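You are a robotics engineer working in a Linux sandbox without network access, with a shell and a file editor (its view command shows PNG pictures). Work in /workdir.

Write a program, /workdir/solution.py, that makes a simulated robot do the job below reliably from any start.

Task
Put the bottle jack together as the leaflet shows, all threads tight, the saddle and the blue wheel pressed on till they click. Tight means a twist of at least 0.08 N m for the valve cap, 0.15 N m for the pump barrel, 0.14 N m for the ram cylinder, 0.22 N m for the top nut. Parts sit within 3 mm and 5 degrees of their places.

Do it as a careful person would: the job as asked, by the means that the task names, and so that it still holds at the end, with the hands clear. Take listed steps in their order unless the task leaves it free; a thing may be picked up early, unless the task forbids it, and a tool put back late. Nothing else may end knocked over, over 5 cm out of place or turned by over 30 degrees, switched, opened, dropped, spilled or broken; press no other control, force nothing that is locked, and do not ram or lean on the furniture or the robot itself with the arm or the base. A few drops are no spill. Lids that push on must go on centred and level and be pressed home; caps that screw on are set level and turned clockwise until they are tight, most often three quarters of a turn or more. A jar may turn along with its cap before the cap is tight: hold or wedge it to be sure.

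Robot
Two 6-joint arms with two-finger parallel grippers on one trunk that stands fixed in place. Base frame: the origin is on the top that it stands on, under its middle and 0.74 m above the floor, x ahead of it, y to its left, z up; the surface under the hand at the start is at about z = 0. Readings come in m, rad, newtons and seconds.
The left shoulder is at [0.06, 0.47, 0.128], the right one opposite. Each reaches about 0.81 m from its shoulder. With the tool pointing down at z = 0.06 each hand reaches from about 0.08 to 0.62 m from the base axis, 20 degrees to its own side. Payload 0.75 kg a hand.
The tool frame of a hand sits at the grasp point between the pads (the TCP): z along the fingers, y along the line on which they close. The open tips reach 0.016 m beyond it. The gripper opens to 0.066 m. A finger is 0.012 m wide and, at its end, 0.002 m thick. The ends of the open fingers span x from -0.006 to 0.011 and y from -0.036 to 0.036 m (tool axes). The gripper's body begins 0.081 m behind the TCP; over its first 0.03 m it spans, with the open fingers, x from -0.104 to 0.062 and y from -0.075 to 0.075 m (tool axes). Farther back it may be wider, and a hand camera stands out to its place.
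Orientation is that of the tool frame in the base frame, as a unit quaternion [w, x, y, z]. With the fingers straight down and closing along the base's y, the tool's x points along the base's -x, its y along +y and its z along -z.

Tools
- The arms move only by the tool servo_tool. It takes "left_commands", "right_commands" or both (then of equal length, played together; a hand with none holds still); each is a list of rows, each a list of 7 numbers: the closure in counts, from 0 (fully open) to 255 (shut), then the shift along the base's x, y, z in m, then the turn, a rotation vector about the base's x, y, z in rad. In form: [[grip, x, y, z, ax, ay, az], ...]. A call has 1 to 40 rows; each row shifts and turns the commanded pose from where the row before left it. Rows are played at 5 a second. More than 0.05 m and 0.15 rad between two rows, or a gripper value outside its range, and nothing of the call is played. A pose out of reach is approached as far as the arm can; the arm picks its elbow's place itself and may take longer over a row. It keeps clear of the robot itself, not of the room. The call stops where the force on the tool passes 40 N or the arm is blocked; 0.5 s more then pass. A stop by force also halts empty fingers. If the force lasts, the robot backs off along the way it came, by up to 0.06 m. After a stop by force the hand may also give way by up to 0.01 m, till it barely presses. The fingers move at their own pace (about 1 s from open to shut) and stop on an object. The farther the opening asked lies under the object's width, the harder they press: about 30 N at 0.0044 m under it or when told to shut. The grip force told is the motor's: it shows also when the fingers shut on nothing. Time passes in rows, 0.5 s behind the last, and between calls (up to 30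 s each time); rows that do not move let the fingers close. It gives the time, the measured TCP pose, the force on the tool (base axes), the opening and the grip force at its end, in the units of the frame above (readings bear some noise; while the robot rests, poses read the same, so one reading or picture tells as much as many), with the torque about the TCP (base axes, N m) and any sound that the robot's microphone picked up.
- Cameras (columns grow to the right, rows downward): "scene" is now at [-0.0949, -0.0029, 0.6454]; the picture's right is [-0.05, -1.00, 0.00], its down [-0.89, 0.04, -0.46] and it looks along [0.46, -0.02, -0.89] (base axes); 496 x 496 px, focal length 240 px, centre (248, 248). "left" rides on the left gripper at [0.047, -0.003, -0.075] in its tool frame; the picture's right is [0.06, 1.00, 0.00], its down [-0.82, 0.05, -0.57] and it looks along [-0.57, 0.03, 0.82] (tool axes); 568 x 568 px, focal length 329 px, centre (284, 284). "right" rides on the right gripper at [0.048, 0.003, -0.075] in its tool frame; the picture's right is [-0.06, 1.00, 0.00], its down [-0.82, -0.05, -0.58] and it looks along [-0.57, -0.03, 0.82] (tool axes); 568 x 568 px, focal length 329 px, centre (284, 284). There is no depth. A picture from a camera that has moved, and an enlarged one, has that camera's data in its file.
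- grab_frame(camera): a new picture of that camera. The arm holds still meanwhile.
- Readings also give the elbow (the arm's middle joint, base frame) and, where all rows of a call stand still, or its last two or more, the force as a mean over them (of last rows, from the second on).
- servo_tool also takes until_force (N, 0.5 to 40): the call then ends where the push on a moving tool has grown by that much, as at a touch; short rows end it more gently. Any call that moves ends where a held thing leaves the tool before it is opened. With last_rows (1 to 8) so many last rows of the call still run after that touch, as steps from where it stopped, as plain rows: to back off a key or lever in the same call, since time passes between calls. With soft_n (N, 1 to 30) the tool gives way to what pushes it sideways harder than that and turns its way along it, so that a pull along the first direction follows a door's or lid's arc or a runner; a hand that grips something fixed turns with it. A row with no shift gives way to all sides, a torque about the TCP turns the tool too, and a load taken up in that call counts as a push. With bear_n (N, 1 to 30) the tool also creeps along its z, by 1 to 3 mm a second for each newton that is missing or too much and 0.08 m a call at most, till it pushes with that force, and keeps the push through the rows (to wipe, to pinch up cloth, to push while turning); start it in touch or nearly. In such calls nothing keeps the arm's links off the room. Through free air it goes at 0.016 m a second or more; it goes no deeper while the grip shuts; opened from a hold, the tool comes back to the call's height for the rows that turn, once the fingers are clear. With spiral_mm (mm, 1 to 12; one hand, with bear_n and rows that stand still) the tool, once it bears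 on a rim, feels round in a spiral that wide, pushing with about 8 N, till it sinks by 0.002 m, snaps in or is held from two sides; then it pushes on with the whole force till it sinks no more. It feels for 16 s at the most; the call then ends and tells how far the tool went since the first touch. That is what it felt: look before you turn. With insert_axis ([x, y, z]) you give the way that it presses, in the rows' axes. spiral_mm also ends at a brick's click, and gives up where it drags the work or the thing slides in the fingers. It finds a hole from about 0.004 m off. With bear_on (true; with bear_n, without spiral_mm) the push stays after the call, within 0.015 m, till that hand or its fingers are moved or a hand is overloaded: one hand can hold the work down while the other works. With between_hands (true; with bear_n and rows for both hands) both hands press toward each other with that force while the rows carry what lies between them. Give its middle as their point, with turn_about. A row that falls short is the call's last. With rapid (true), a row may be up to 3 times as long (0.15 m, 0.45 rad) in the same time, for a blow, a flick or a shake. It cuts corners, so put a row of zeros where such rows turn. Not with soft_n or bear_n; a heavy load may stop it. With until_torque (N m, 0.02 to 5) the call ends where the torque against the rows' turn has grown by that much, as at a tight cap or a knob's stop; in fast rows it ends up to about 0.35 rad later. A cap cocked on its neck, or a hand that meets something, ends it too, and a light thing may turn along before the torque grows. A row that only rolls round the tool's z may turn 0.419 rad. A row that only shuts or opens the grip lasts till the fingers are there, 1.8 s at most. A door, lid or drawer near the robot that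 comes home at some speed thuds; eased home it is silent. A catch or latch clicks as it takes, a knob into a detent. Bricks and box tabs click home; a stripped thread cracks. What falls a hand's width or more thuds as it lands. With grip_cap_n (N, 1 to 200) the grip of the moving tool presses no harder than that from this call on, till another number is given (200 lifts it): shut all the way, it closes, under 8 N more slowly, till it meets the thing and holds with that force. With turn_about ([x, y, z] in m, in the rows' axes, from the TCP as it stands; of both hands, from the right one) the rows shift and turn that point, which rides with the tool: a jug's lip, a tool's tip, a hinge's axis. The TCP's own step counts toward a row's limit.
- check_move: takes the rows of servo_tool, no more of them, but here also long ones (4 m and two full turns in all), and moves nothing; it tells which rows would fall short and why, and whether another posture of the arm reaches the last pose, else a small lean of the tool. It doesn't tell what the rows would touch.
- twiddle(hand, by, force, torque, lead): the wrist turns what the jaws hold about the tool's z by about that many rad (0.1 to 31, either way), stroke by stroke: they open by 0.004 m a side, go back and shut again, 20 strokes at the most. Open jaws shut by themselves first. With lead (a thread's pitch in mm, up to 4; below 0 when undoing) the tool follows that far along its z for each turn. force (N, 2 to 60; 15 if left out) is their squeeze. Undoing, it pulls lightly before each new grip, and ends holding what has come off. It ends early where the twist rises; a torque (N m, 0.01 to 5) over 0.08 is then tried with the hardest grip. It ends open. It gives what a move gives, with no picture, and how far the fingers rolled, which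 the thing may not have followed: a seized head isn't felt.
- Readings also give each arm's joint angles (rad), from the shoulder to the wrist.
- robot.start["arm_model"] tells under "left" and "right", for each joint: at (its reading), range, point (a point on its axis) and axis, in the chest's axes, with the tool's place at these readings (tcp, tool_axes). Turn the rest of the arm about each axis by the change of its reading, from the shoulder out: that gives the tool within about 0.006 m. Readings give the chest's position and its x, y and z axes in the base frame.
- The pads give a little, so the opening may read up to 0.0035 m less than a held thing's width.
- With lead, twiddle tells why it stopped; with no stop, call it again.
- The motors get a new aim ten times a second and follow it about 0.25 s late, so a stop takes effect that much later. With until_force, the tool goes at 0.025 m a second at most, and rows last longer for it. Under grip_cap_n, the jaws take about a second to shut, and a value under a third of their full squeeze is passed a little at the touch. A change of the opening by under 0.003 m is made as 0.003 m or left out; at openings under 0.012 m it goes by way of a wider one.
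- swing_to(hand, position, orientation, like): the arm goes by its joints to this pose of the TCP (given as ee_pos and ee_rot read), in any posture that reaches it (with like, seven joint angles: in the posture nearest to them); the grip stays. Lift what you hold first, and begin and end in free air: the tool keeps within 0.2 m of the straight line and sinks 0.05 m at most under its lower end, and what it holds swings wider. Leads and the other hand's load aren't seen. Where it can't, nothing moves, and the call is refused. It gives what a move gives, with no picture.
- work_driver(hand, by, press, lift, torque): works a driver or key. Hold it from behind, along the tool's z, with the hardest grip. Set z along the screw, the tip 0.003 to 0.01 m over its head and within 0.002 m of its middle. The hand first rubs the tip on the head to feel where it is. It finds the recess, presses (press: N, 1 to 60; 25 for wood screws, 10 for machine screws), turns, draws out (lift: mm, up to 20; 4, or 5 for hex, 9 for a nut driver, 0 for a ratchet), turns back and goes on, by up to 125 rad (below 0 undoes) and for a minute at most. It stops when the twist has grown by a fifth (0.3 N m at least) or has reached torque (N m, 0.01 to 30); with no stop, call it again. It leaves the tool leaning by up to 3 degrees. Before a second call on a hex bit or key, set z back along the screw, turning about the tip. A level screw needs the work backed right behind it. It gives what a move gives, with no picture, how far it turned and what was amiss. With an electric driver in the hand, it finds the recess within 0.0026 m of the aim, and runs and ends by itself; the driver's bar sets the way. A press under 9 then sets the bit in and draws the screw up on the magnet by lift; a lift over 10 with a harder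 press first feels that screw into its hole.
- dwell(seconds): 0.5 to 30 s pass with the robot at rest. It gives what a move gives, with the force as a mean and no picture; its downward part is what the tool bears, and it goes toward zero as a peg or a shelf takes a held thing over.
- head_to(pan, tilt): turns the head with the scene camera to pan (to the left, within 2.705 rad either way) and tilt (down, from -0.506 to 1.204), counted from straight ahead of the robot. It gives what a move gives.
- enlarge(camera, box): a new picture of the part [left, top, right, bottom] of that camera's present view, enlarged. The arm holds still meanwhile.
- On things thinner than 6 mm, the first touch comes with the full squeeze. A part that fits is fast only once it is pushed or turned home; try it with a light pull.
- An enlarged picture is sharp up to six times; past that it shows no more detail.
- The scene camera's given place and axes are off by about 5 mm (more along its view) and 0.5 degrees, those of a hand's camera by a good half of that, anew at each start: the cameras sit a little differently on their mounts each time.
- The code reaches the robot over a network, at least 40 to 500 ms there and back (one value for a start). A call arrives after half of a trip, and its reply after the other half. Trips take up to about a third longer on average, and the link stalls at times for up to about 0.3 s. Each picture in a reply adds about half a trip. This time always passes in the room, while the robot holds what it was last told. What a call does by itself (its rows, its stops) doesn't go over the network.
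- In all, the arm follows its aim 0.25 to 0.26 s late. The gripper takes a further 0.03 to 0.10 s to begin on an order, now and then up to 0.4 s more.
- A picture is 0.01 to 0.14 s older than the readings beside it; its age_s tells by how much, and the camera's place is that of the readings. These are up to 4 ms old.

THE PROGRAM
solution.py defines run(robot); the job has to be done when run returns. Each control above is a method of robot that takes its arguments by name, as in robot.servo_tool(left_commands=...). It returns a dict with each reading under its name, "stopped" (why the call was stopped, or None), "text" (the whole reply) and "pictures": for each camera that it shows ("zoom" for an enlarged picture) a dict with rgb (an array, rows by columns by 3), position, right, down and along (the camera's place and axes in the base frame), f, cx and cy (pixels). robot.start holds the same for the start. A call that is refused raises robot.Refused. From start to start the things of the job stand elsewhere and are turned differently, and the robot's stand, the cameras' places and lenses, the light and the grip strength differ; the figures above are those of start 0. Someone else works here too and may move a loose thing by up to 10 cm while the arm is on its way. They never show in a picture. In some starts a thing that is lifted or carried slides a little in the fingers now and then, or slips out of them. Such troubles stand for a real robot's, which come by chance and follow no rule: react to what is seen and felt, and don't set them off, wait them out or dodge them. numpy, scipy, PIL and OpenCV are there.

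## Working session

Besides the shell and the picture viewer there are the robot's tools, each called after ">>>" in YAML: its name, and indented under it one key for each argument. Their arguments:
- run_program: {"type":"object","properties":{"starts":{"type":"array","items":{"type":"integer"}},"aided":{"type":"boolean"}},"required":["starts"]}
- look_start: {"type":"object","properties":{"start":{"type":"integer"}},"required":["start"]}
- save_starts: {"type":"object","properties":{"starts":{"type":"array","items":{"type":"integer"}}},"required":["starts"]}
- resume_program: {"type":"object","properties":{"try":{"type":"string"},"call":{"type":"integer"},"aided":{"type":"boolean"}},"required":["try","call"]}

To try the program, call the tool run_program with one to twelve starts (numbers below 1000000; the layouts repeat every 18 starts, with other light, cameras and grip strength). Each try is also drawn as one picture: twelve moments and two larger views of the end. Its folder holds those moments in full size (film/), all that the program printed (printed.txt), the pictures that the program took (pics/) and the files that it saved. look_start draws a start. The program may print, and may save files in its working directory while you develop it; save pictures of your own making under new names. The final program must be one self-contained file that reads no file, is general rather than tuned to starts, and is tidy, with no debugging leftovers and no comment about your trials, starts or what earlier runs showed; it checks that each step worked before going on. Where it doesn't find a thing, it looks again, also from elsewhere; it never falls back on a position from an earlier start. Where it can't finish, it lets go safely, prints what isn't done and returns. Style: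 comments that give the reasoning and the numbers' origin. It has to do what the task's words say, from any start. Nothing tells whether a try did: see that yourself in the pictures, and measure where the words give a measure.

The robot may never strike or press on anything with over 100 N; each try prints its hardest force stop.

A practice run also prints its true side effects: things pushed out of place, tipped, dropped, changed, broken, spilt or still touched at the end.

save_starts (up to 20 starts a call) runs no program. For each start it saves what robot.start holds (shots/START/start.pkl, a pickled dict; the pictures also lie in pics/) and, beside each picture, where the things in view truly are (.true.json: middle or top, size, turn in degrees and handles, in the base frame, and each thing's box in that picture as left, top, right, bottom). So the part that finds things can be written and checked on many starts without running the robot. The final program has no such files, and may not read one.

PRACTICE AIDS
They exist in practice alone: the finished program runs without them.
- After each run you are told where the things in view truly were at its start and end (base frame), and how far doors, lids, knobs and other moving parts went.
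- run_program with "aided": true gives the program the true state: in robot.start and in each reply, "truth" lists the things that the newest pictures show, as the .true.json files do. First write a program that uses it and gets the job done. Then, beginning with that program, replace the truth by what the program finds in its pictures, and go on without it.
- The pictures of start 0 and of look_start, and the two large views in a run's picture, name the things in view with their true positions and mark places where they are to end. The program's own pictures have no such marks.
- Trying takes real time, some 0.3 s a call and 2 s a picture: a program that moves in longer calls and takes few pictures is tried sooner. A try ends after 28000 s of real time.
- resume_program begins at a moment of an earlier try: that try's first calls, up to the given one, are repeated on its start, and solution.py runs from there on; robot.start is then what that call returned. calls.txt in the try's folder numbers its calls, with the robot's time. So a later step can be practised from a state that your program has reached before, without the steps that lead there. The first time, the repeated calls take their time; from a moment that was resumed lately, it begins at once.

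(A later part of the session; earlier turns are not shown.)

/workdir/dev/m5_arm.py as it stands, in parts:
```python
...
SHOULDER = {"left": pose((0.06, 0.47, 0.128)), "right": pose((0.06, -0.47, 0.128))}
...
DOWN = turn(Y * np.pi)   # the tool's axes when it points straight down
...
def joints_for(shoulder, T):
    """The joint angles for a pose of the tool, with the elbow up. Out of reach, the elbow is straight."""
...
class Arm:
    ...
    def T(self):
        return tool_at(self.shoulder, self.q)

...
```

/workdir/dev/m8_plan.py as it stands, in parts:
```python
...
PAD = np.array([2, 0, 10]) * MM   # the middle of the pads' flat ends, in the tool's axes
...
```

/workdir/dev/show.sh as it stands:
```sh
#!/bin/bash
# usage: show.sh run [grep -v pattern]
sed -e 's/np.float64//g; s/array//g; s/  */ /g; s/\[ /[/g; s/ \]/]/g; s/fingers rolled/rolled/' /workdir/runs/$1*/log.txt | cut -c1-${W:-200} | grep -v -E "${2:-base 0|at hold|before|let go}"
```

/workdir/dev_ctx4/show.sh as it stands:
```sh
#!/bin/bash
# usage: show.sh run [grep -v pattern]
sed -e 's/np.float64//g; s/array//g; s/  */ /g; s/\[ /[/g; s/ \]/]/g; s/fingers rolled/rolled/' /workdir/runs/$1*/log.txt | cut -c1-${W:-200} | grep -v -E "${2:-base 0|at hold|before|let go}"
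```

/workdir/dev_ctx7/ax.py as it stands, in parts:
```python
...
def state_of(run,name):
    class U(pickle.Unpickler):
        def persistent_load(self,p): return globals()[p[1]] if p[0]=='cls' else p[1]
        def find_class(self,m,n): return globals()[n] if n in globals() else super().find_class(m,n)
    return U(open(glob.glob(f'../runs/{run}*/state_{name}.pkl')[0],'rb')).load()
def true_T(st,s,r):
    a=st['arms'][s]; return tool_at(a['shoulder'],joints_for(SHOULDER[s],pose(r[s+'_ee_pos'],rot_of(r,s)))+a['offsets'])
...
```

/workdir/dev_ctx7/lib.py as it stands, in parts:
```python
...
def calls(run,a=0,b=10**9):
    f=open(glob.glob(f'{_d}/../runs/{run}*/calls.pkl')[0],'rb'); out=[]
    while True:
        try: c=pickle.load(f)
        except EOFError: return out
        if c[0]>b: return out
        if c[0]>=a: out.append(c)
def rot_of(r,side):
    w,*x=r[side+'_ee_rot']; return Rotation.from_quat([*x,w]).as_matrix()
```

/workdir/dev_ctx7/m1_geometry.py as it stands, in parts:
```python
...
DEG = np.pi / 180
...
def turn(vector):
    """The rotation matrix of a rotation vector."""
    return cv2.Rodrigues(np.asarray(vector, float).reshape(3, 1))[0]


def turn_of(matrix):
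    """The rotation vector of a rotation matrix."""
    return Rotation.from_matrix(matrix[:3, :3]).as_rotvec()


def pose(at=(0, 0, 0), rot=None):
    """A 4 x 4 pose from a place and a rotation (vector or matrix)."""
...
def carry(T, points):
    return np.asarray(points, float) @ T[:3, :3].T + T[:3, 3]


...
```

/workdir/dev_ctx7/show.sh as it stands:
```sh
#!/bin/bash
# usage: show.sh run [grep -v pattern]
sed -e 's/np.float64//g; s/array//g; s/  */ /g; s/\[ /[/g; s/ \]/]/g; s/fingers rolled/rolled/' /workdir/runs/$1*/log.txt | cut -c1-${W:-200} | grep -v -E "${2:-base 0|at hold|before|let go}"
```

```bash
cd /workdir/dev; export OMP_NUM_THREADS=1; cat cl.py; cat > cq.py <<'F'
# usage: cq.py run a b : calls with rows' sum, true pad position, joints, force
from lib import *
from ax import state_of,true_T
run,a,b=sys.argv[1],int(sys.argv[2]),int(sys.argv[3]); st=state_of(run,'placed'); P0=None
for n,name,k,r in calls(run,a,b):
    if name!='servo_tool': continue
    s='left' if 'left_commands' in k else 'right'; rows=np.array(k[s+'_commands']); T=true_T(st,s,r)
    P0=carry(T,PAD) if P0 is None else P0
    q=joints_for(SHOULDER[s],pose(r[s+'_ee_pos'],rot_of(r,s)))
    print(n,s[0],len(rows),'g%d'%rows[0,0],'d',(rows[:,1:4].sum(0)*1e3).round(1),(rows[:,4:].sum(0)/DEG).round(1),'pad',((carry(T,PAD)-P0)*1e3).round(1),'z',(T[:2,2]/DEG).round(1),'q5 %.2f'%q[5],'F',np.round(r[s+'_force']),'w %.1f'%(r[s+'_width']*1e3),*[x[:5] for x in k if 'comm' not in x],(r['stopped'] or '')[8:16])
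F
python3 cq.py 043_start54 198 216; python3 cq.py 043_start54 272 284;  python3 cq.py 043_start54 408 414
```

```text
"""usage: cl.py run a b -> call list with joints"""
from lib import *
for n,name,k,r in calls(sys.argv[1],int(sys.argv[2]),int(sys.argv[3])):
    if name!='servo_tool': print(n,name); continue
    s='left' if 'left_commands' in k else 'right'; rows=np.array(k[s+'_commands'])
    T=pose(r[s+'_ee_pos'],rot_of(r,s)); q=joints_for(SHOULDER[s],T)
    print(n,s[0],len(rows),'g%d'%rows[-1,0],'cmd',(rows[:,1:4].sum(0)*1e3).round(),'pos',(T[:3,3]*1e3).round(),'tilt %.0f'%(np.arccos(-T[2,2])/DEG),'ytilt %.0f'%(np.arcsin(T[2,1])/DEG),'bend %.2f'%(q[2]-CRANK),'F',np.round(r[s+'_force']),'w %.1f'%(r[s+'_width']*1e3),{a:b for a,b in k.items() if 'comm' not in a and a!='insert_axis'} or '',(r['stopped'] or '')[:60])
198 l 1 g255 d [ 0.1 -1.2 -7.1] [0.1 0.2 0. ] pad [0. 0. 0.] z [-0.1 -0.1] q5 0.11 F [-1.  0.  2.] w 27.2 
199 l 5 g255 d [0. 0. 0.] [0. 0. 0.] pad [-0.1  0.3 -1.2] z [-0.1 -0.1] q5 0.11 F [-1.  4.  6.] w 27.2 bear_ inser 
200 l 5 g255 d [0. 0. 0.] [0. 0. 0.] pad [-0.1  0.3 -1.2] z [-0.1 -0.1] q5 0.11 F [-1.  4.  7.] w 27.2 bear_ inser 
201 l 1 g255 d [0.  0.  4.4] [0. 0. 0.] pad [-0.1  0.3 -1.2] z [-0.1 -0.1] q5 0.11 F [0. 0. 2.] w 27.2 
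202 l 1 g100 d [0. 0. 0.] [0. 0. 0.] pad [-0.6 -0.2 -1.7] z [-0.3 -0.1] q5 0.11 F [-1.  2.  0.] w 40.1 
203 l 7 g100 d [0. 0. 0.] [ 1.1  4.4 89.6] pad [-3.4 -3.6 -0.9] z [-0.7 -0.3] q5 -1.44 F [ 0. -0.  1.] w 40.1 rapid 
204 l 1 g100 d [3.8 5.9 5.9] [-0.2 -1.1  0.9] pad [-1.3  2.4 -5.5] z [-0.1  0.8] q5 -1.47 F [ 3. -9. -1.] w 40.1 
205 l 1 g100 d [ 0.6 -4.5  5.5] [-1.  -0.2 -0.4] pad [-0.6  1.4 -3.9] z [0.  0.2] q5 -1.46 F [ 2. -3. -2.] w 40.1 
206 l 1 g100 d [-0.3 -0.5 -2.9] [ 0.4  0.2 -0.3] pad [-0.5  1.1 -3.4] z [0.  0.2] q5 -1.46 F [ 0. -0. -3.] w 40.1 
207 l 1 g100 d [ 0.2 -1.   2.1] [-0.2 -0.  -0.3] pad [-0.1  0.5 -2.4] z [0.2 0. ] q5 -1.46 F [-1.  1. -3.] w 40.1 
208 l 1 g255 d [0. 0. 0.] [0. 0. 0.] pad [-0.  -1.3  0.9] z [ 0.1 -0.1] q5 -1.45 F [-1.  3.  1.] w 27.4 
209 l 25 g255 d [-3.9 -1.1 -1.8] [  -1.1   -8.9 -179.8] pad [ 3.  -4.   8.3] z [-0.3  0.6] q5 1.68 F [ 1. -2. -0.] w 27.4 until 
210 l 1 g100 d [0. 0. 0.] [0. 0. 0.] pad [ 3.  -3.9  8.2] z [-0.3  0.6] q5 1.68 F [ 1. -4.  1.] w 40.3 
211 l 12 g100 d [0. 0. 0.] [  2.5   6.6 179.8] pad [ 8.2 -0.   8.7] z [-0.   0.9] q5 -1.44 F [2. 0. 6.] w 41.0 rapid 
212 l 1 g100 d [-8.  -1.7 -5.7] [-1.4 -0.3  0.2] pad [6.9 0.9 8.5] z [ 0.6 -0.6] q5 -1.46 F [ 3.  2. 14.] w 41.6 
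213 l 1 g100 d [-6.1 -4.3 -7.8] [ 0.2  0.4 -0.5] pad [-0.9 -5.3  5.9] z [ 0.5 -1.4] q5 -1.46 F [0. 7. 8.] w 40.9 
214 l 1 g100 d [ 2.3  2.5 -5.8] [1.1 0.3 0.1] pad [-17.2  -8.6  -7.5] z [-0.8 -0.2] q5 -1.47 F [-4.  7.  2.] w 40.1 
215 l 2 g100 d [16.4  6.3 10.2] [-0.3 -1.   0.9] pad [-6.1 -5.3 -6.1] z [-0.3 -0. ] q5 -1.46 F [-1.  2. -1.] w 40.5 
216 l 1 g255 d [0. 0. 0.] [0. 0. 0.] pad [-4.1 -4.6 -5.1] z [-0.   0.1] q5 -1.46 F [-2. -1.  0.] w 35.6 
272 r 1 g255 d [0. 0. 0.] [0. 0. 0.] pad [0. 0. 0.] z [-0.1  0.2] q5 -1.37 F [3. 8. 0.] w 27.9 
273 r 25 g255 d [ 3.3 -2.3 -1.8] [  -0.7    6.4 -179.9] pad [ 0. -3. -0.] z [-0.8 -1.9] q5 1.76 F [-1. -3. -0.] w 28.1 until 
274 r 1 g100 d [0. 0. 0.] [0. 0. 0.] pad [ 0.3 -2.2  0.7] z [-0.6 -1.7] q5 1.77 F [-0. -1. -2.] w 40.0 
275 r 12 g100 d [ 0. -0. -0.] [  2.5  -0.5 179.6] pad [ 5.6 -2.7  9.2] z [-0.7 -2.5] q5 -1.36 F [-2. -5. -0.] w 40.0 rapid 
276 r 1 g100 d [ -8.6   3.2 -10. ] [ 2.7 -0.7  1.2] pad [ -4.1   0.7 -10.6] z [-0.2 -0.7] q5 -1.37 F [ 3.  8. -1.] w 40.0 
277 r 1 g100 d [ 4.5 -1.2  9.3] [ 0.6 -0.3 -0.7] pad [-0.8 -1.5 -5.8] z [-0.4 -0.6] q5 -1.37 F [ 0.  3. -3.] w 40.0 
278 r 1 g100 d [-0.   2.3  4.2] [ 0.8 -0.4 -0. ] pad [-0.1 -0.8 -0.8] z [-0.  -0.1] q5 -1.37 F [-0.  1. -4.] w 40.0 
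279 r 1 g255 d [0. 0. 0.] [0. 0. 0.] pad [-0.6 -1.1 -0.5] z [-0.1 -0.2] q5 -1.37 F [ 1.  0. -2.] w 27.7 
280 r 25 g255 d [ 3.3 -2.3 -1.7] [  -0.7    5.3 -179.9] pad [-1.6 -2.5  1.5] z [-1.  -3.2] q5 1.77 F [ -3.  -9. -12.] w 27.7 until 
281 r 1 g100 d [0. 0. 0.] [0. 0. 0.] pad [-3.2 -0.6  2.1] z [-0.9 -3.1] q5 1.77 F [-2. -3. -3.] w 40.1 
282 r 12 g100 d [0. 0. 0.] [  3.4   3.7 179.9] pad [ 1.7  0.  13. ] z [-1.1 -4. ] q5 -1.36 F [-2. -3.  1.] w 39.8 rapid 
283 r 2 g100 d [ -4.   -1.2 -14.9] [ 4.1 -1.   0.2] pad [ 2.   0.4 14.3] z [0.4 1.1] q5 -1.37 F [-2. -5. 23.] w 41.0 
284 r 1 g100 d [ -1.3  -1.4 -14.6] [-1.   0.3 -0.1] pad [ 1.6 -0.  14.6] z [0.3 1.1] q5 -1.38 F [-1. -3.  3.] w 40.0 in row 1
408 l 1 g255 d [0. 0. 0.] [0. 0. 0.] pad [0. 0. 0.] z [0. 0.] q5 -1.48 F [ 4. -7.  1.] w 27.2 
409 l 25 g255 d [-3.8 -1.4 -1.8] [  -0.8   -8.6 -179.8] pad [ 3.5  3.1 -1. ] z [-0.6  2. ] q5 1.65 F [-1.  5. -3.] w 27.4 until 
410 l 1 g100 d [0. 0. 0.] [0. 0. 0.] pad [ 4.9  3.7 -1.1] z [-0.6  2. ] q5 1.66 F [ -0.   4. -11.] w 40.1 
411 l 12 g100 d [0. 0. 0.] [  3.    2.4 178.8] pad [1.6 2.1 9.1] z [-0.7  3.3] q5 -1.46 F [-2.  8. -0.] w 40.7 rapid 
412 l 1 g100 d [ 0.8 -0.2 -9.1] [-3.4 -0.8  0.7] pad [ 1.8 -1.   9.3] z [ 0.3 -0.3] q5 -1.47 F [-1.  5. 16.] w 41.8 
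413 l 2 g100 d [ -1.9   1.6 -14.8] [ 0.7  0.4 -0.3] pad [ 1.9 -1.2  9.2] z [ 0.6 -1.2] q5 -1.47 F [-4. 12. 29.] w 42.3 
414 l 1 g100 d [-0.6  0.9 -8.6] [ 1.   0.4 -0.1] pad [ 1.5 -0.4  9.3] z [ 0.5 -0.9] q5 -1.47 F [-2.  3.  5.] w 40.7 in row 1
```

```bash
cd /workdir/dev; export OMP_NUM_THREADS=1; grep -h -o -E "stopped in row [0-9]+ \([a-z ]*\): .*" ../runs/043_*/replies.txt | sed 's/[0-9.]\+/N/g; s/left\|right/S/' | sort | uniq -c; grep -h -A1 spiral_mm ../runs/043_*/replies.txt | grep -v -E "^\[|^--" | sed 's/.*grasp_force: [0-9.]*//; s/[0-9.]\+/N/g' | sort | uniq -c; cat > /tmp/t.py <<'F'
from lib import *
for d in sorted(glob.glob('../shots/*'))[:6]:
    S=pickle.load(open(d+'/start.pkl','rb')); print(d,[ (turn_of(rot_of(S,s)@DOWN.T)/DEG).round(1) for s in SHOULDER])
for run in ('043_start54','043_start60'):
    C=calls(run)
    for s in ('left','right'):
        R=DOWN.copy(); D=[]
        for n,name,k,r in C:
            if name!='servo_tool' or s+'_commands' not in k: continue
            rows=np.array(k[s+'_commands'])[:,4:]
            for x in rows: R=turn(x)@R
            T=pose(r[s+'_ee_pos'],rot_of(r,s)); q=joints_for(SHOULDER[s],T)
            ev=''
            if r['stopped']: R=T[:3,:3]; ev='stop'
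            if 'spiral_mm' in k: ev='spiral'
            D.append((n,ev,turn(Z*q[0]).T@turn_of(R@T[:3,:3].T)/DEG,len(rows)>12 and 'until_torque' not in k and 'rapid' not in k))
        seg=[]; print(run,s)
        for n,ev,e,trav in D+[(0,'end',0,0)]:
            if ev:
                if len(seg)>2: print('  until',n,ev,len(seg),np.median(seg,axis=0).round(1),np.std(seg,axis=0).round(1))
                seg=[]
            elif trav: seg.append(e)
F
python3 - < /tmp/t.py
```

```text
      5 stopped in row N (S hand): it sank and bears again, or is held from two sides; the commanded pose is now the measured one
      4 stopped in row N (S hand): the force on the tool passed its limit at N N (the readings are from after the stop); the commanded pose is now the measured one
      2 stopped in row N (S hand): the held thing left the tool; the commanded pose is now the measured one
    536 stopped in row N (S hand): the torque grew by the amount asked; the commanded pose is now the measured one
      1  | the left tool went since the first touch: [-N, -N, -N]
      1  | the left tool went since the first touch: [-N, N, -N]
      1  | the left tool went since the first touch: [-N, N, -N] | heard: snap | stops so far: N, the hardest at N N | stopped in row N (left hand): it sank and bears again, or is held from two sides; the commanded pose is now the measured one
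      1  | the left tool went since the first touch: [-N, N, -N] | stopped in row N (left hand): it sank and bears again, or is held from two sides; the commanded pose is now the measured one
      1  | the left tool went since the first touch: [N, -N, -N] | stopped in row N (left hand): it sank and bears again, or is held from two sides; the commanded pose is now the measured one
      1  | the left tool went since the first touch: [N, N, -N]
      1  | the left tool went since the first touch: [N, N, -N] | stops so far: N, the hardest at N N | stopped in row N (left hand): it sank and bears again, or is held from two sides; the commanded pose is now the measured one
      1  | the right tool went since the first touch: [-N, -N, -N]
      1  | the right tool went since the first touch: [N, -N, N]
      1  | the right tool went since the first touch: [N, N, N] | stopped in row N (right hand): it sank and bears again, or is held from two sides; the commanded pose is now the measured one
../shots/0 [array([ 0.9,  0.5, -0.3]), array([-0.5,  0.5,  0.2])]
../shots/1 [array([ 1. ,  0.5, -0.2]), array([-0.2,  0.8,  0.1])]
../shots/10 [array([-0.5,  1.4,  0.2]), array([-0.5,  0.7,  0.3])]
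../shots/11 [array([ 0.6,  0.6, -0.3]), array([-0.7,  0.3,  0.1])]
../shots/12 [array([-0.1,  0.8, -0. ]), array([-0.1,  0.7,  0.1])]
../shots/13 [array([ 0.8,  0.6, -0.3]), array([-0.7,  0.6,  0.2])]
043_start54 left
  until 414 stop 19 [ 0.1 -0.9  0.2] [0.3 0.5 0.3]
  until 475 stop 3 [ 1.5 -0.5 -0.2] [0.8 0.6 0.2]
  until 821 stop 7 [ 0.7 -0.7 -1. ] [0.7 1.2 0.4]
  until 1196 stop 12 [-0.9 -1.  -1.5] [0.8 1.  0.5]
  until 1416 spiral 5 [ 1.2 -1.1 -1.4] [0.1 0.8 0.2]
  until 1842 stop 10 [ 1.4 -1.2 -1.6] [0.8 0.5 0.4]
  until 0 end 8 [-0.   0.  -0.1] [0.8 1.2 0.3]
043_start54 right
  until 284 stop 11 [ 0.1 -0.8 -0.1] [0.3 0.4 0.3]
  until 339 stop 3 [ 1.4 -0.2  0.1] [1.1 1.  0.4]
  until 0 end 29 [ 0.8 -0.6 -1.3] [0.5 0.8 0.3]
043_start60 left
  until 318 stop 15 [ 0.1 -1.2  0.4] [0.3 0.6 0.3]
  until 473 stop 5 [ 0.7 -0.1 -0.1] [0.8 0.6 0.2]
  until 785 stop 7 [ 1.3 -1.1 -0.2] [0.8 0.5 0.3]
  until 1719 stop 6 [-0.1 -2.  -1.8] [0.5 0.7 0.4]
  until 1822 stop 3 [ 1.  -0.6 -1.3] [0.5 0.5 0.2]
  until 2137 stop 9 [ 1.2 -1.9 -1.5] [0.9 0.6 0.3]
  until 2225 spiral 3 [ 1.2 -2.3 -0.6] [1.2 0.5 0.2]
  until 2576 stop 20 [-0.4 -1.6  0.1] [0.7 0.6 0.4]
  until 0 end 22 [-0.2  0.3 -0.1] [0.8 0.8 0.3]
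043_start60 right
  until 0 end 22 [-0.3 -0.9 -0.1] [0.3 0.6 0.3]
```

```bash
cd /workdir/dev; export OMP_NUM_THREADS=1; cat > /tmp/t.py <<'F'
from lib import *
A=[];H=[]
for run in sorted(glob.glob('../runs/043_*')):
    C=calls(os.path.basename(run))
    for s in ('left','right'):
        R=DOWN.copy(); seg=[]; R0=None; prev=None
        def flush():
            if R0 is None:
                H.extend([(e,rr,tz) for W,Rc,e,rr,tz in seg])
            elif len(seg)>=6:
                # e = hang + W^T Rc eps
                M=np.vstack([W.T@Rc for W,Rc,e,*_ in seg]); y=np.concatenate([e-[0,-1.0,0] for W,Rc,e,*_ in seg])
                eps=np.linalg.lstsq(M,y,rcond=None)[0]
                A.append(np.r_[-W0.T@R0@eps, W0.T@turn_of(P0@R0.T)/DEG,kind])
        for n,name,k,r in C:
            if name!='servo_tool' or s+'_commands' not in k: continue
            rows=np.array(k[s+'_commands'])[:,4:]
            for x in rows: R=turn(x)@R
            T=pose(r[s+'_ee_pos'],rot_of(r,s)); q=joints_for(SHOULDER[s],T); W=turn(Z*q[0])
            if r['stopped']:
                flush(); seg=[]; R=R0=T[:3,:3]; W0=W; P0=prev; kind='torque' in r['stopped']
            elif len(rows)>8 and 'until_torque' not in k and 'rapid' not in k and 'bear_n' not in k:
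                seg.append((W,R,W.T@turn_of(R@T[:3,:3].T)/DEG,np.hypot(*(T-SHOULDER[s])[:2,3]),T[2,2]))
            prev=T[:3,:3]
        flush()
A=np.array(A); t=A[:,6]>0
print(t.sum(),'cmd vs read after torque stop',A[t,:3].mean(0),A[t,:3].std(0),' vs pose before the call',(A[t,:3]-A[t,3:6]).mean(0),(A[t,:3]-A[t,3:6]).std(0))
print(A[~t,:3])
e=np.array([h[0] for h in H]); r=np.array([h[1] for h in H])
for a,b in ((0,.25),(.25,.35),(.35,.45),(.45,.7)): m=(r>a)&(r<b); print(a,b,m.sum(),e[m].mean(0),e[m].std(0))
F
python3 - < /tmp/t.py; grep -n -i "check_move" -r ../runs/*/replies.txt ../runs/*/printed.txt ../runs/*/calls.txt 2>/dev/null | head -3
```

```text
24 cmd vs read after torque stop [-0.06 -1.15  0.95] [0.2  0.21 0.58]  vs pose before the call [-0.1  -1.16 -1.43] [0.22 0.24 1.99]
[[-0.04 -1.54  0.14]
 [-0.26 -1.3  -1.  ]
 [-0.18 -1.28 -0.1 ]
 [-0.09 -1.05  0.07]
 [ 0.16 -1.44  0.02]
 [-0.08 -1.11  0.06]]
0 0.25 64 [ 0.02 -0.45  0.2 ] [0.27 0.35 0.46]
0.25 0.35 29 [ 0.08 -0.91  0.34] [0.33 0.58 0.47]
0.35 0.45 66 [ 0.03 -1.08  0.22] [0.3  0.59 0.49]
0.45 0.7 146 [ 0.02 -1.23  0.04] [0.38 0.55 0.4 ]
```

```bash
cd /workdir/dev; for s in 55 60 62; do echo == $s; W=200 ./show.sh 043_start$s "base 0|at hold|advance|trim|view|cost|unsuited|drag |load|refind|gripped|travel" | awk '/saved 4 /{p=1} /saved 5 /{p=0} p' | sed 's/ twist//; s/stopped in row/S/' | awk '/stroke /{n++; if (n%7!=1 && !/ S /) next} {print}' | cut -c1-165 | head -34; done
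```

```text
== 55
[434] saved 4 wall 1559 cpu 62 clock 702
[434] plan barrel 0.040 right tilts [0, 0] to [214.5 -210.5 12.6] cam [-0.67 0.74] hold (32, 1.5707963267948966, 0)
[438] other way 0.776
[456] put left -0.9 side [1.06 0.2 0.] tilt [-0.01 -0.11 0.21] F [0.35 0.75 2.82] w 24.1 
[458] let go [194.37 -231.24 22.4] [0.57 1.42 -0.42]
[461] plan barrel 2.327 right tilts [45, 45] to [200. -225. 0.] cam [-0.48 0.52] hold (22, 0.7853981633974483, 0)
[464] other way 0.833
[481] put left -1.5 side [-0.11 0.66 0.] tilt [0.05 -0.25 0.12] F [-0.35 -0.39 1.17] w 24.1 
[482] let go [207.67 -216.75 27.97] [-0.47 -0.45 1.05]
[485] plan barrel 0.850 right tilts [0, 0] to [185.4 40.59 20.3] cam [-1. -0.] hold (32, 0.0, 0)
[518] bear left 3.8 side [0.35 -1.01 0.] tilt [0.17 -0.28 0.11] F [1.09 5.02 6.18] w 24.1 
[519] bear left 3.8 side [0.35 -1.01 0.] tilt [0.17 -0.28 0.11] F [1.29 5.19 5.8] w 24.1 
[519] strokes -0.280 0.280
[528] stroke 0.546 -0.010 -0.011 off [-0.24 -0.32 -1.03] [0.21 0.05 -0.4] sq [0.2 0.07] [-1.4 -6. 0.6] 24.800 0
[568] stroke 4.343 -0.030 -0.030 off [0.81 -0.18 0.85] [-0.39 0.25 -0.] sq [0.63 0.22] [-0.5 -2.2 -0.2] 24.100 0
[612] stroke 8.142 0.000 -0.020 off [0.72 -0.15 1.14] [-0.66 -0.04 0.01] sq [0.43 0.15] [-1.2 -4.4 0.3] 24.100 0
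[650] stroke 11.931 0.101 -0.060 off [-0.39 0.28 1.47] [0.44 0.17 -0.09] sq [0.5 0.17] [-0.4 1.9 2.8] 24.100 0
[699] stroke 15.758 0.010 -0.008 off [-0.77 -0.42 -1.64] [0.46 0.03 0.05] sq [-0.31 -0.09] [-3. -10.9 -0.5] 24.100 0
[743] stroke 19.208 0.010 0.050 off [0.55 -0.13 0.8] [-0.26 0.88 0.02] sq [-0.54 -0.17] [1.2 4.5 2.7] 24.100 S 7 (ri 0
[747] stroke 19.355 0.020 0.110 off [-0.87 -0.05 0.98] [0.21 -0.49 0.01] sq [-0.54 -0.17] [1.3 2.5 2.1] 24.100 S 7 (ri 0
[751] stroke 19.510 0.010 0.090 off [-0.86 -0.06 1.08] [0.3 -0.6 0.01] sq [-0.54 -0.17] [1.4 3.8 1.7] 24.100 S 7 (ri 0
[757] stroke 19.682 -0.010 0.130 off [0.14 0.05 -0.13] [-0.03 0.85 -0.11] sq [-0.54 -0.17] [0.6 3.6 1.9] 24.100 S 7 (ri 0
[761] stroke 19.843 0.040 0.090 off [-0.97 -0.1 0.08] [0.19 -0.4 0.01] sq [-0.54 -0.17] [0.9 3.5 3.3] 24.100 S 7 (ri 0
[765] stroke 20.014 -0.020 0.079 off [-0.74 -0.12 0.09] [0.31 -0.81 -0.06] sq [-0.54 -0.17] [1. 4.2 1.6] 24.100 S 7 (ri 0
[769] stroke 20.179 0.051 0.069 off [0.96 0.12 0.15] [-0.22 0.95 -0.11] sq [-0.54 -0.17] [0.5 4. 2.6] 24.100 S 7 (ri 0
[773] stroke 20.350 0.039 0.159 off [-0.37 0.01 0.45] [0.07 -0.3 0.01] sq [-0.54 -0.17] [0.1 2.9 1.4] 24.100 S 7 (ri 0
[777] stroke 20.518 0.018 0.039 off [-0.6 0.01 0.65] [0.06 -0.38 -0.] sq [-0.54 -0.17] [0.5 4.4 2.4] 24.100 S 7 (ri 0
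[781] stroke 20.684 0.038 0.008 off [-0.34 -0.09 0.84] [0.18 -0.49 0.01] sq [-0.54 -0.17] [0.6 3.5 2.1] 24.100 S 7 (ri 0
[785] stroke 20.860 -0.012 0.008 off [-0.47 -0.03 0.94] [0.06 -0.5 0.01] sq [-0.54 -0.17] [0.8 4.6 2.6] 24.100 S 7 (ri 0
[789] stroke 21.029 -0.002 0.038 off [-0.48 -0.02 1.02] [0.06 -0.18 -0.1] sq [-0.54 -0.17] [0.6 3.9 2.4] 24.100 S 7 (ri 0
[796] stroke 21.205 0.060 0.129 off [2.14 -0.12 1.37] [-0.33 -0.5 0.01] sq [-0.54 -0.17] [0.9 3.8 3.2] 24.100 S 7 (ri 0
[804] stroke 21.377 0.010 0.140 off [-0.67 -0.19 -3.82] [-0.05 1.2 -0.12] sq [-0.54 -0.17] [0.7 3.7 1.3] 24.100 S 7 (ri 0
[812] stroke 21.544 0.040 0.140 off [0.02 -0.17 -0.11] [-0. -0.05 0.11] sq [-0.54 -0.17] [1. 3.5 1.8] 24.100 S 7 (ri 0
[816] stroke 21.722 0.000 0.110 off [-0.31 -0.18 -0.13] [0.15 -0.6 -0.09] sq [-0.54 -0.17] [0. 5. 1.5] 24.100 S 7 (ri 0
== 60
[547] saved 4 wall 2348 cpu 151 clock 1071
[547] plan barrel 1.412 right tilts [45, 45] to [200. 25. 0.] cam [0.34 0.62] hold (32, 0.7853981633974483, 0)
[551] other way 0.770
[565] put left -2.0 side [0.22 0.47 0.] tilt [-0.25 0.25 0.08] F [0.43 -0.83 2.54] w 24.4 stops so far: 1, the hardest at 40 N
[567] let go [209.02 19.31 36.63] [-0.7 -0.95 -0.35]
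[570] plan barrel 1.129 left tilts [0, 0] to [320.08 204.76 20.3] cam [-1. 0.] hold (32, 0.0, 0)
[605] bear left 3.4 side [0.19 1.03 0.] tilt [0.08 -0.19 -0.28] F [-0.27 1.23 4.86] w 24.4 stops so far: 1, the hardest at 40 N
[606] bear left 3.4 side [0.1 0.97 0.] tilt [-0.01 -0.1 -0.28] F [-0.12 0.9 4.57] w 24.4 stops so far: 1, the hardest at 40 N
[606] strokes -0.280 0.280
[615] stroke 0.550 0.019 -0.070 off [0.92 0.08 -1.39] [-0.98 0.07 -0.18] sq [0.02 0.] [-0.9 1.2 2.9] 24.800 0
[648] stroke 4.387 0.030 -0.030 off [-1.06 0.21 0.91] [-0.12 -0.34 -0.03] sq [-0.61 0.02] [5.5 -5.4 0.1] 24.800 0
[682] stroke 8.214 0.010 -0.040 off [-0.88 0.22 0.1] [-0.25 -0.18 -0.2] sq [-0.96 0.33] [2.7 -3.1 0.] 24.600 0
[713] stroke 12.059 0.030 0.020 off [-0.86 0.25 -0.29] [-0.42 0.27 -0.33] sq [-1.26 0.55] [3.4 -2.1 -0.9] 24.400 0
[744] stroke 15.863 0.010 -0.010 off [0.97 0.67 -0.38] [-1.29 0.01 -0.1] sq [-1.89 0.6] [0.5 -0.4 1.3] 24.200 0
[785] stroke 19.334 -0.010 0.030 off [-0.34 0.03 -0.35] [-0.11 -0.49 -0.02] sq [-2.37 0.56] [-0.1 -0.4 -0.5] 24.200 S 7 (le 0
[789] stroke 19.531 -0.009 0.062 off [-0.26 0.09 -0.33] [-0.07 -0.71 -0.12] sq [-2.37 0.56] [-0.1 0.9 -0.4] 24.200 S 8 (le 0
[793] stroke 19.744 -0.060 0.032 off [0.23 0.19 -0.23] [-0.09 -0.33 -0.03] sq [-2.37 0.56] [-0.4 0.3 -0.3] 24.200 S 8 (le 0
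[797] stroke 19.938 0.040 0.032 off [0.4 -0.03 -0.31] [-0.28 -0.49 -0.01] sq [-2.37 0.56] [-0.7 0.8 -0.3] 24.000 S 7 (le 0
[805] stroke 20.157 0.039 0.031 off [0.46 0.1 -1.95] [-0.27 -1.15 0.25] sq [-2.37 0.56] [-1.2 -0.3 -1.4] 24.200 S 8 (le 0
[812] stroke 20.339 0.001 0.010 off [-0.05 0.09 -0.85] [-0.34 -1.12 -0.23] sq [-2.37 0.56] [-0.5 1.1 -0.2] 24.000 S 7 (le 0
[817] stroke 20.527 -0.011 -0.011 off [-1.83 0.58 -0.19] [0.05 0.14 -0.1] sq [-2.37 0.56] [-0.6 0.1 -0.2] 24.400 S 8 (le 0
[822] stroke 20.720 0.010 0.041 off [0.37 0.53 -0.12] [-0.33 -0.28 0.09] sq [-2.37 0.56] [0. 0.1 -0.1] 24.000 S 7 (le 0
[826] stroke 20.894 0.001 0.020 off [0.59 0.52 -0.19] [-0.36 -0.23 0.02] sq [-2.37 0.56] [-0.9 0.2 0.3] 24.000 S 7 (le 0
[830] stroke 21.097 -0.010 0.150 off [0.54 0.66 -0.23] [-0.28 -0.38 -0.01] sq [-2.37 0.56] [0. 0.7 -0.5] 24.200 S 8 (le 0
[838] stroke 21.295 -0.000 0.080 off [-0.73 0.75 -0.25] [-0.18 -0.8 0.08] sq [-2.37 0.56] [0.3 0.8 -0.5] 24.200 S 8 (le 0
[842] stroke 21.475 -0.010 0.020 off [-0.24 0.88 -0.43] [-0.23 -0.56 -0.] sq [-2.37 0.56] [-1.1 0.8 -0.3] 24.000 S 7 (le 0
[846] stroke 21.664 -0.021 -0.020 off [-0.26 0.96 -0.44] [-0.18 -0.68 -0.01] sq [-2.37 0.56] [-0.9 0.4 0.2] 24.000 S 8 (le 0
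[854] stroke 21.858 0.010 0.070 off [-0.59 0.6 -0.34] [-0.14 -0.6 -0.02] sq [-2.37 0.56] [-1.7 1.2 -0.2] 24.200 S 8 (le 0
[858] stroke 22.066 -0.001 0.080 off [-0.1 0.76 -0.3] [-0.37 -0.15 0.01] sq [-2.37 0.56] [-0.2 1.1 0.6] 24.200 S 8 (le 0
[862] stroke 22.284 0.001 0.060 off [-0.02 0.85 -0.42] [-0.12 -0.17 -0.1] sq [-2.37 0.56] [-0.5 0.9 0.2] 24.200 S 8 (le 0
[866] stroke 22.498 0.030 0.090 off [1.25 0.76 -0.19] [-0.53 0.05 -0.09] sq [-2.37 0.56] [0.6 0.6 -0.7] 24.000 S 8 (le 0
[874] stroke 22.687 0.020 -0.000 off [-1.07 0.87 -0.36] [-0.16 -0.69 -0.02] sq [-2.37 0.56] [-0.7 -0.7 0.5] 24.200 S 8 (le 0
[881] stroke 22.876 -0.010 -0.050 off [-1.3 0.93 -0.36] [-0.12 -1.3 -0.32] sq [-2.37 0.56] [-1. 0.4 1.] 24.200 S 8 (le 0
[886] stroke 23.087 0.020 0.140 off [-0.14 0.92 0.37] [-0.33 -0.08 0.09] sq [-2.37 0.56] [-0.8 -0.7 -0.4] 24.200 S 8 (le 0
== 62
[386] saved 4 wall 1503 cpu 56 clock 711
[386] plan barrel 1.434 right tilts [45, 45] to [200. 50. 0.] cam [-0.46 0.53] hold (32, 0.7853981633974483, 0)
[390] other way 0.891
[411] put left -1.3 side [1.23 2.64 0.] tilt [-0.29 0.46 -0.48] F [-1.19 -2.41 0.51] w 24.2 
[412] let go [203.99 42.84 40.13] [-0.11 -0.3 1.98]
[415] plan barrel 1.041 left tilts [0, 0] to [287.18 150.43 20.3] cam [-1. -0.] hold (32, 0.0, 0)
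[446] bear left 4.2 side [-0.07 0.55 0.] tilt [-0.12 0.38 0.1] F [-2.53 3.26 6.23] w 24.6 
[447] bear left 4.3 side [0.04 0.65 0.] tilt [-0.12 0.38 0.21] F [-2.39 2.67 5.17] w 24.6 
[447] strokes -0.280 0.280
[456] stroke 0.554 0.040 -0.050 off [-0.03 0.2 -1.3] [0.51 -0.32 -0.11] sq [-0.08 -0.44] [-3. 4.6 1.5] 24.600 0
[495] stroke 4.395 -0.009 0.030 off [0.34 -0.15 -0.84] [0.39 0.58 -0.2] sq [0. 0.03] [-0.9 1.3 0.6] 24.200 0
[530] stroke 8.210 0.020 -0.020 off [0.23 0.23 0.17] [0.34 0.46 -0.29] sq [0.06 0.32] [-2.4 3.2 -0.1] 25.000 0
[572] stroke 12.030 0.010 -0.020 off [-0.48 0.18 -0.75] [0.09 0.28 -0.1] sq [0.19 1.05] [-2.8 1.6 1.4] 24.200 0
[609] stroke 15.843 0.010 -0.020 off [-0.59 -0.07 -2.27] [0.08 0.18 -0.1] sq [0.19 1.03] [-1.2 1.2 0.2] 24.600 0
[654] stroke 19.267 0.030 0.140 off [-0.18 0.24 -0.21] [0.38 0.04 0.09] sq [0.26 1.42] [-0.2 0.4 -0.5] 24.200 S 6 (le 0
[658] stroke 19.400 0.060 0.160 off [-0.6 0.2 -0.31] [0.26 0.02 -0.] sq [0.26 1.42] [-0.7 0.1 0.2] 24.200 S 6 (le 0
[662] stroke 19.535 -0.009 0.130 off [-0.58 0.27 -0.21] [0.31 -0.04 -0.02] sq [0.26 1.42] [-1.2 1. 1.2] 24.200 S 6 (le 0
[666] stroke 19.683 0.010 0.070 off [-0.91 0.15 -0.21] [0.14 -0.06 -0.09] sq [0.26 1.42] [-1.3 0.7 0.6] 24.200 S 6 (le 0
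[670] stroke 19.835 0.050 0.090 off [-1.2 0.19 -0.11] [0.09 -0.01 -0.01] sq [0.26 1.42] [-0.5 0.1 1.] 24.200 S 7 (le 0
[677] stroke 19.961 0.009 0.030 off [-0.21 0.12 0.99] [-0.52 0.44 0.29] sq [0.26 1.42] [-0.2 0.6 -0.8] 24.200 S 6 (le 0
[681] stroke 20.112 0.041 0.100 off [0.41 0.21 0.7] [-0.06 0.26 -0.09] sq [0.26 1.42] [-0.8 2.7 2.] 24.200 S 7 (le 0
[685] stroke 20.261 0.050 0.051 off [0.51 0.18 0.7] [0.07 0.2 0.] sq [0.26 1.42] [-1.1 1.9 0.7] 24.200 S 7 (le 0
[689] stroke 20.414 0.020 0.011 off [0.51 0.18 0.7] [0.05 0.2 0.01] sq [0.26 1.42] [-0.9 1.4 0.6] 24.200 S 7 (le 0
[693] stroke 20.573 0.010 0.041 off [0.61 0.15 0.68] [0.07 0.19 -0.1] sq [0.26 1.42] [-1.2 2. 1.8] 24.200 S 7 (le 0
[697] stroke 20.746 0.018 0.089 off [0.71 0.13 0.88] [0.05 0.31 0.01] sq [0.26 1.42] [0.5 0.6 1.] 24.200 S 7 (le 0
[701] stroke 20.921 0.028 0.110 off [0.71 0.12 0.87] [0.1 0.23 -0.01] sq [0.26 1.42] [-0.3 0.9 1.7] 24.200 S 7 (le 0
[709] stroke 21.087 0.030 0.091 off [0.47 -0.09 -1.3] [0.1 0.3 -0.07] sq [0.26 1.42] [-1.5 2.1 1.4] 24.200 S 7 (le 0
[717] stroke 21.258 0.020 0.081 off [-0.32 -0.46 -1.2] [0.65 -0.08 -0.09] sq [0.26 1.42] [-1.4 0.3 0.7] 24.200 S 7 (le 0
[725] stroke 21.428 0.011 0.040 off [-0.51 -0.41 -1.09] [-0.14 0.23 0.01] sq [0.26 1.42] [0.4 0.7 0.9] 24.200 S 7 (le 0
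[733] stroke 21.581 0.070 0.080 off [-0.85 -0.55 -1.19] [-1.17 0.49 0.12] sq [0.26 1.42] [-1.4 1.6 2.2] 24.200 S 7 (le 0
[741] stroke 21.759 0.040 0.141 off [0.18 -0.57 -1.3] [-0.16 0.31 0.02] sq [0.26 1.42] [-0.7 1.7 3.5] 24.200 S 7 (le 0
[745] stroke 21.934 -0.000 0.051 off [-0.16 -0.2 -1.11] [-0.83 0.15 0.01] sq [0.26 1.42] [-1.8 0.9 2.3] 24.200 S 7 (le 0
[753] stroke 22.085 -0.020 0.070 off [-0.02 -0.02 -1.] [-0.42 0.33 -0.1] sq [0.26 1.42] [-0.7 1.8 2.1] 24.200 S 7 (le 0
[757] stroke 22.247 -0.010 0.010 off [0.49 -0.01 -0.91] [0.38 0.42 0.2] sq [0.26 1.42] [-1. 1.3 2.5] 24.200 S 7 (le 0
```

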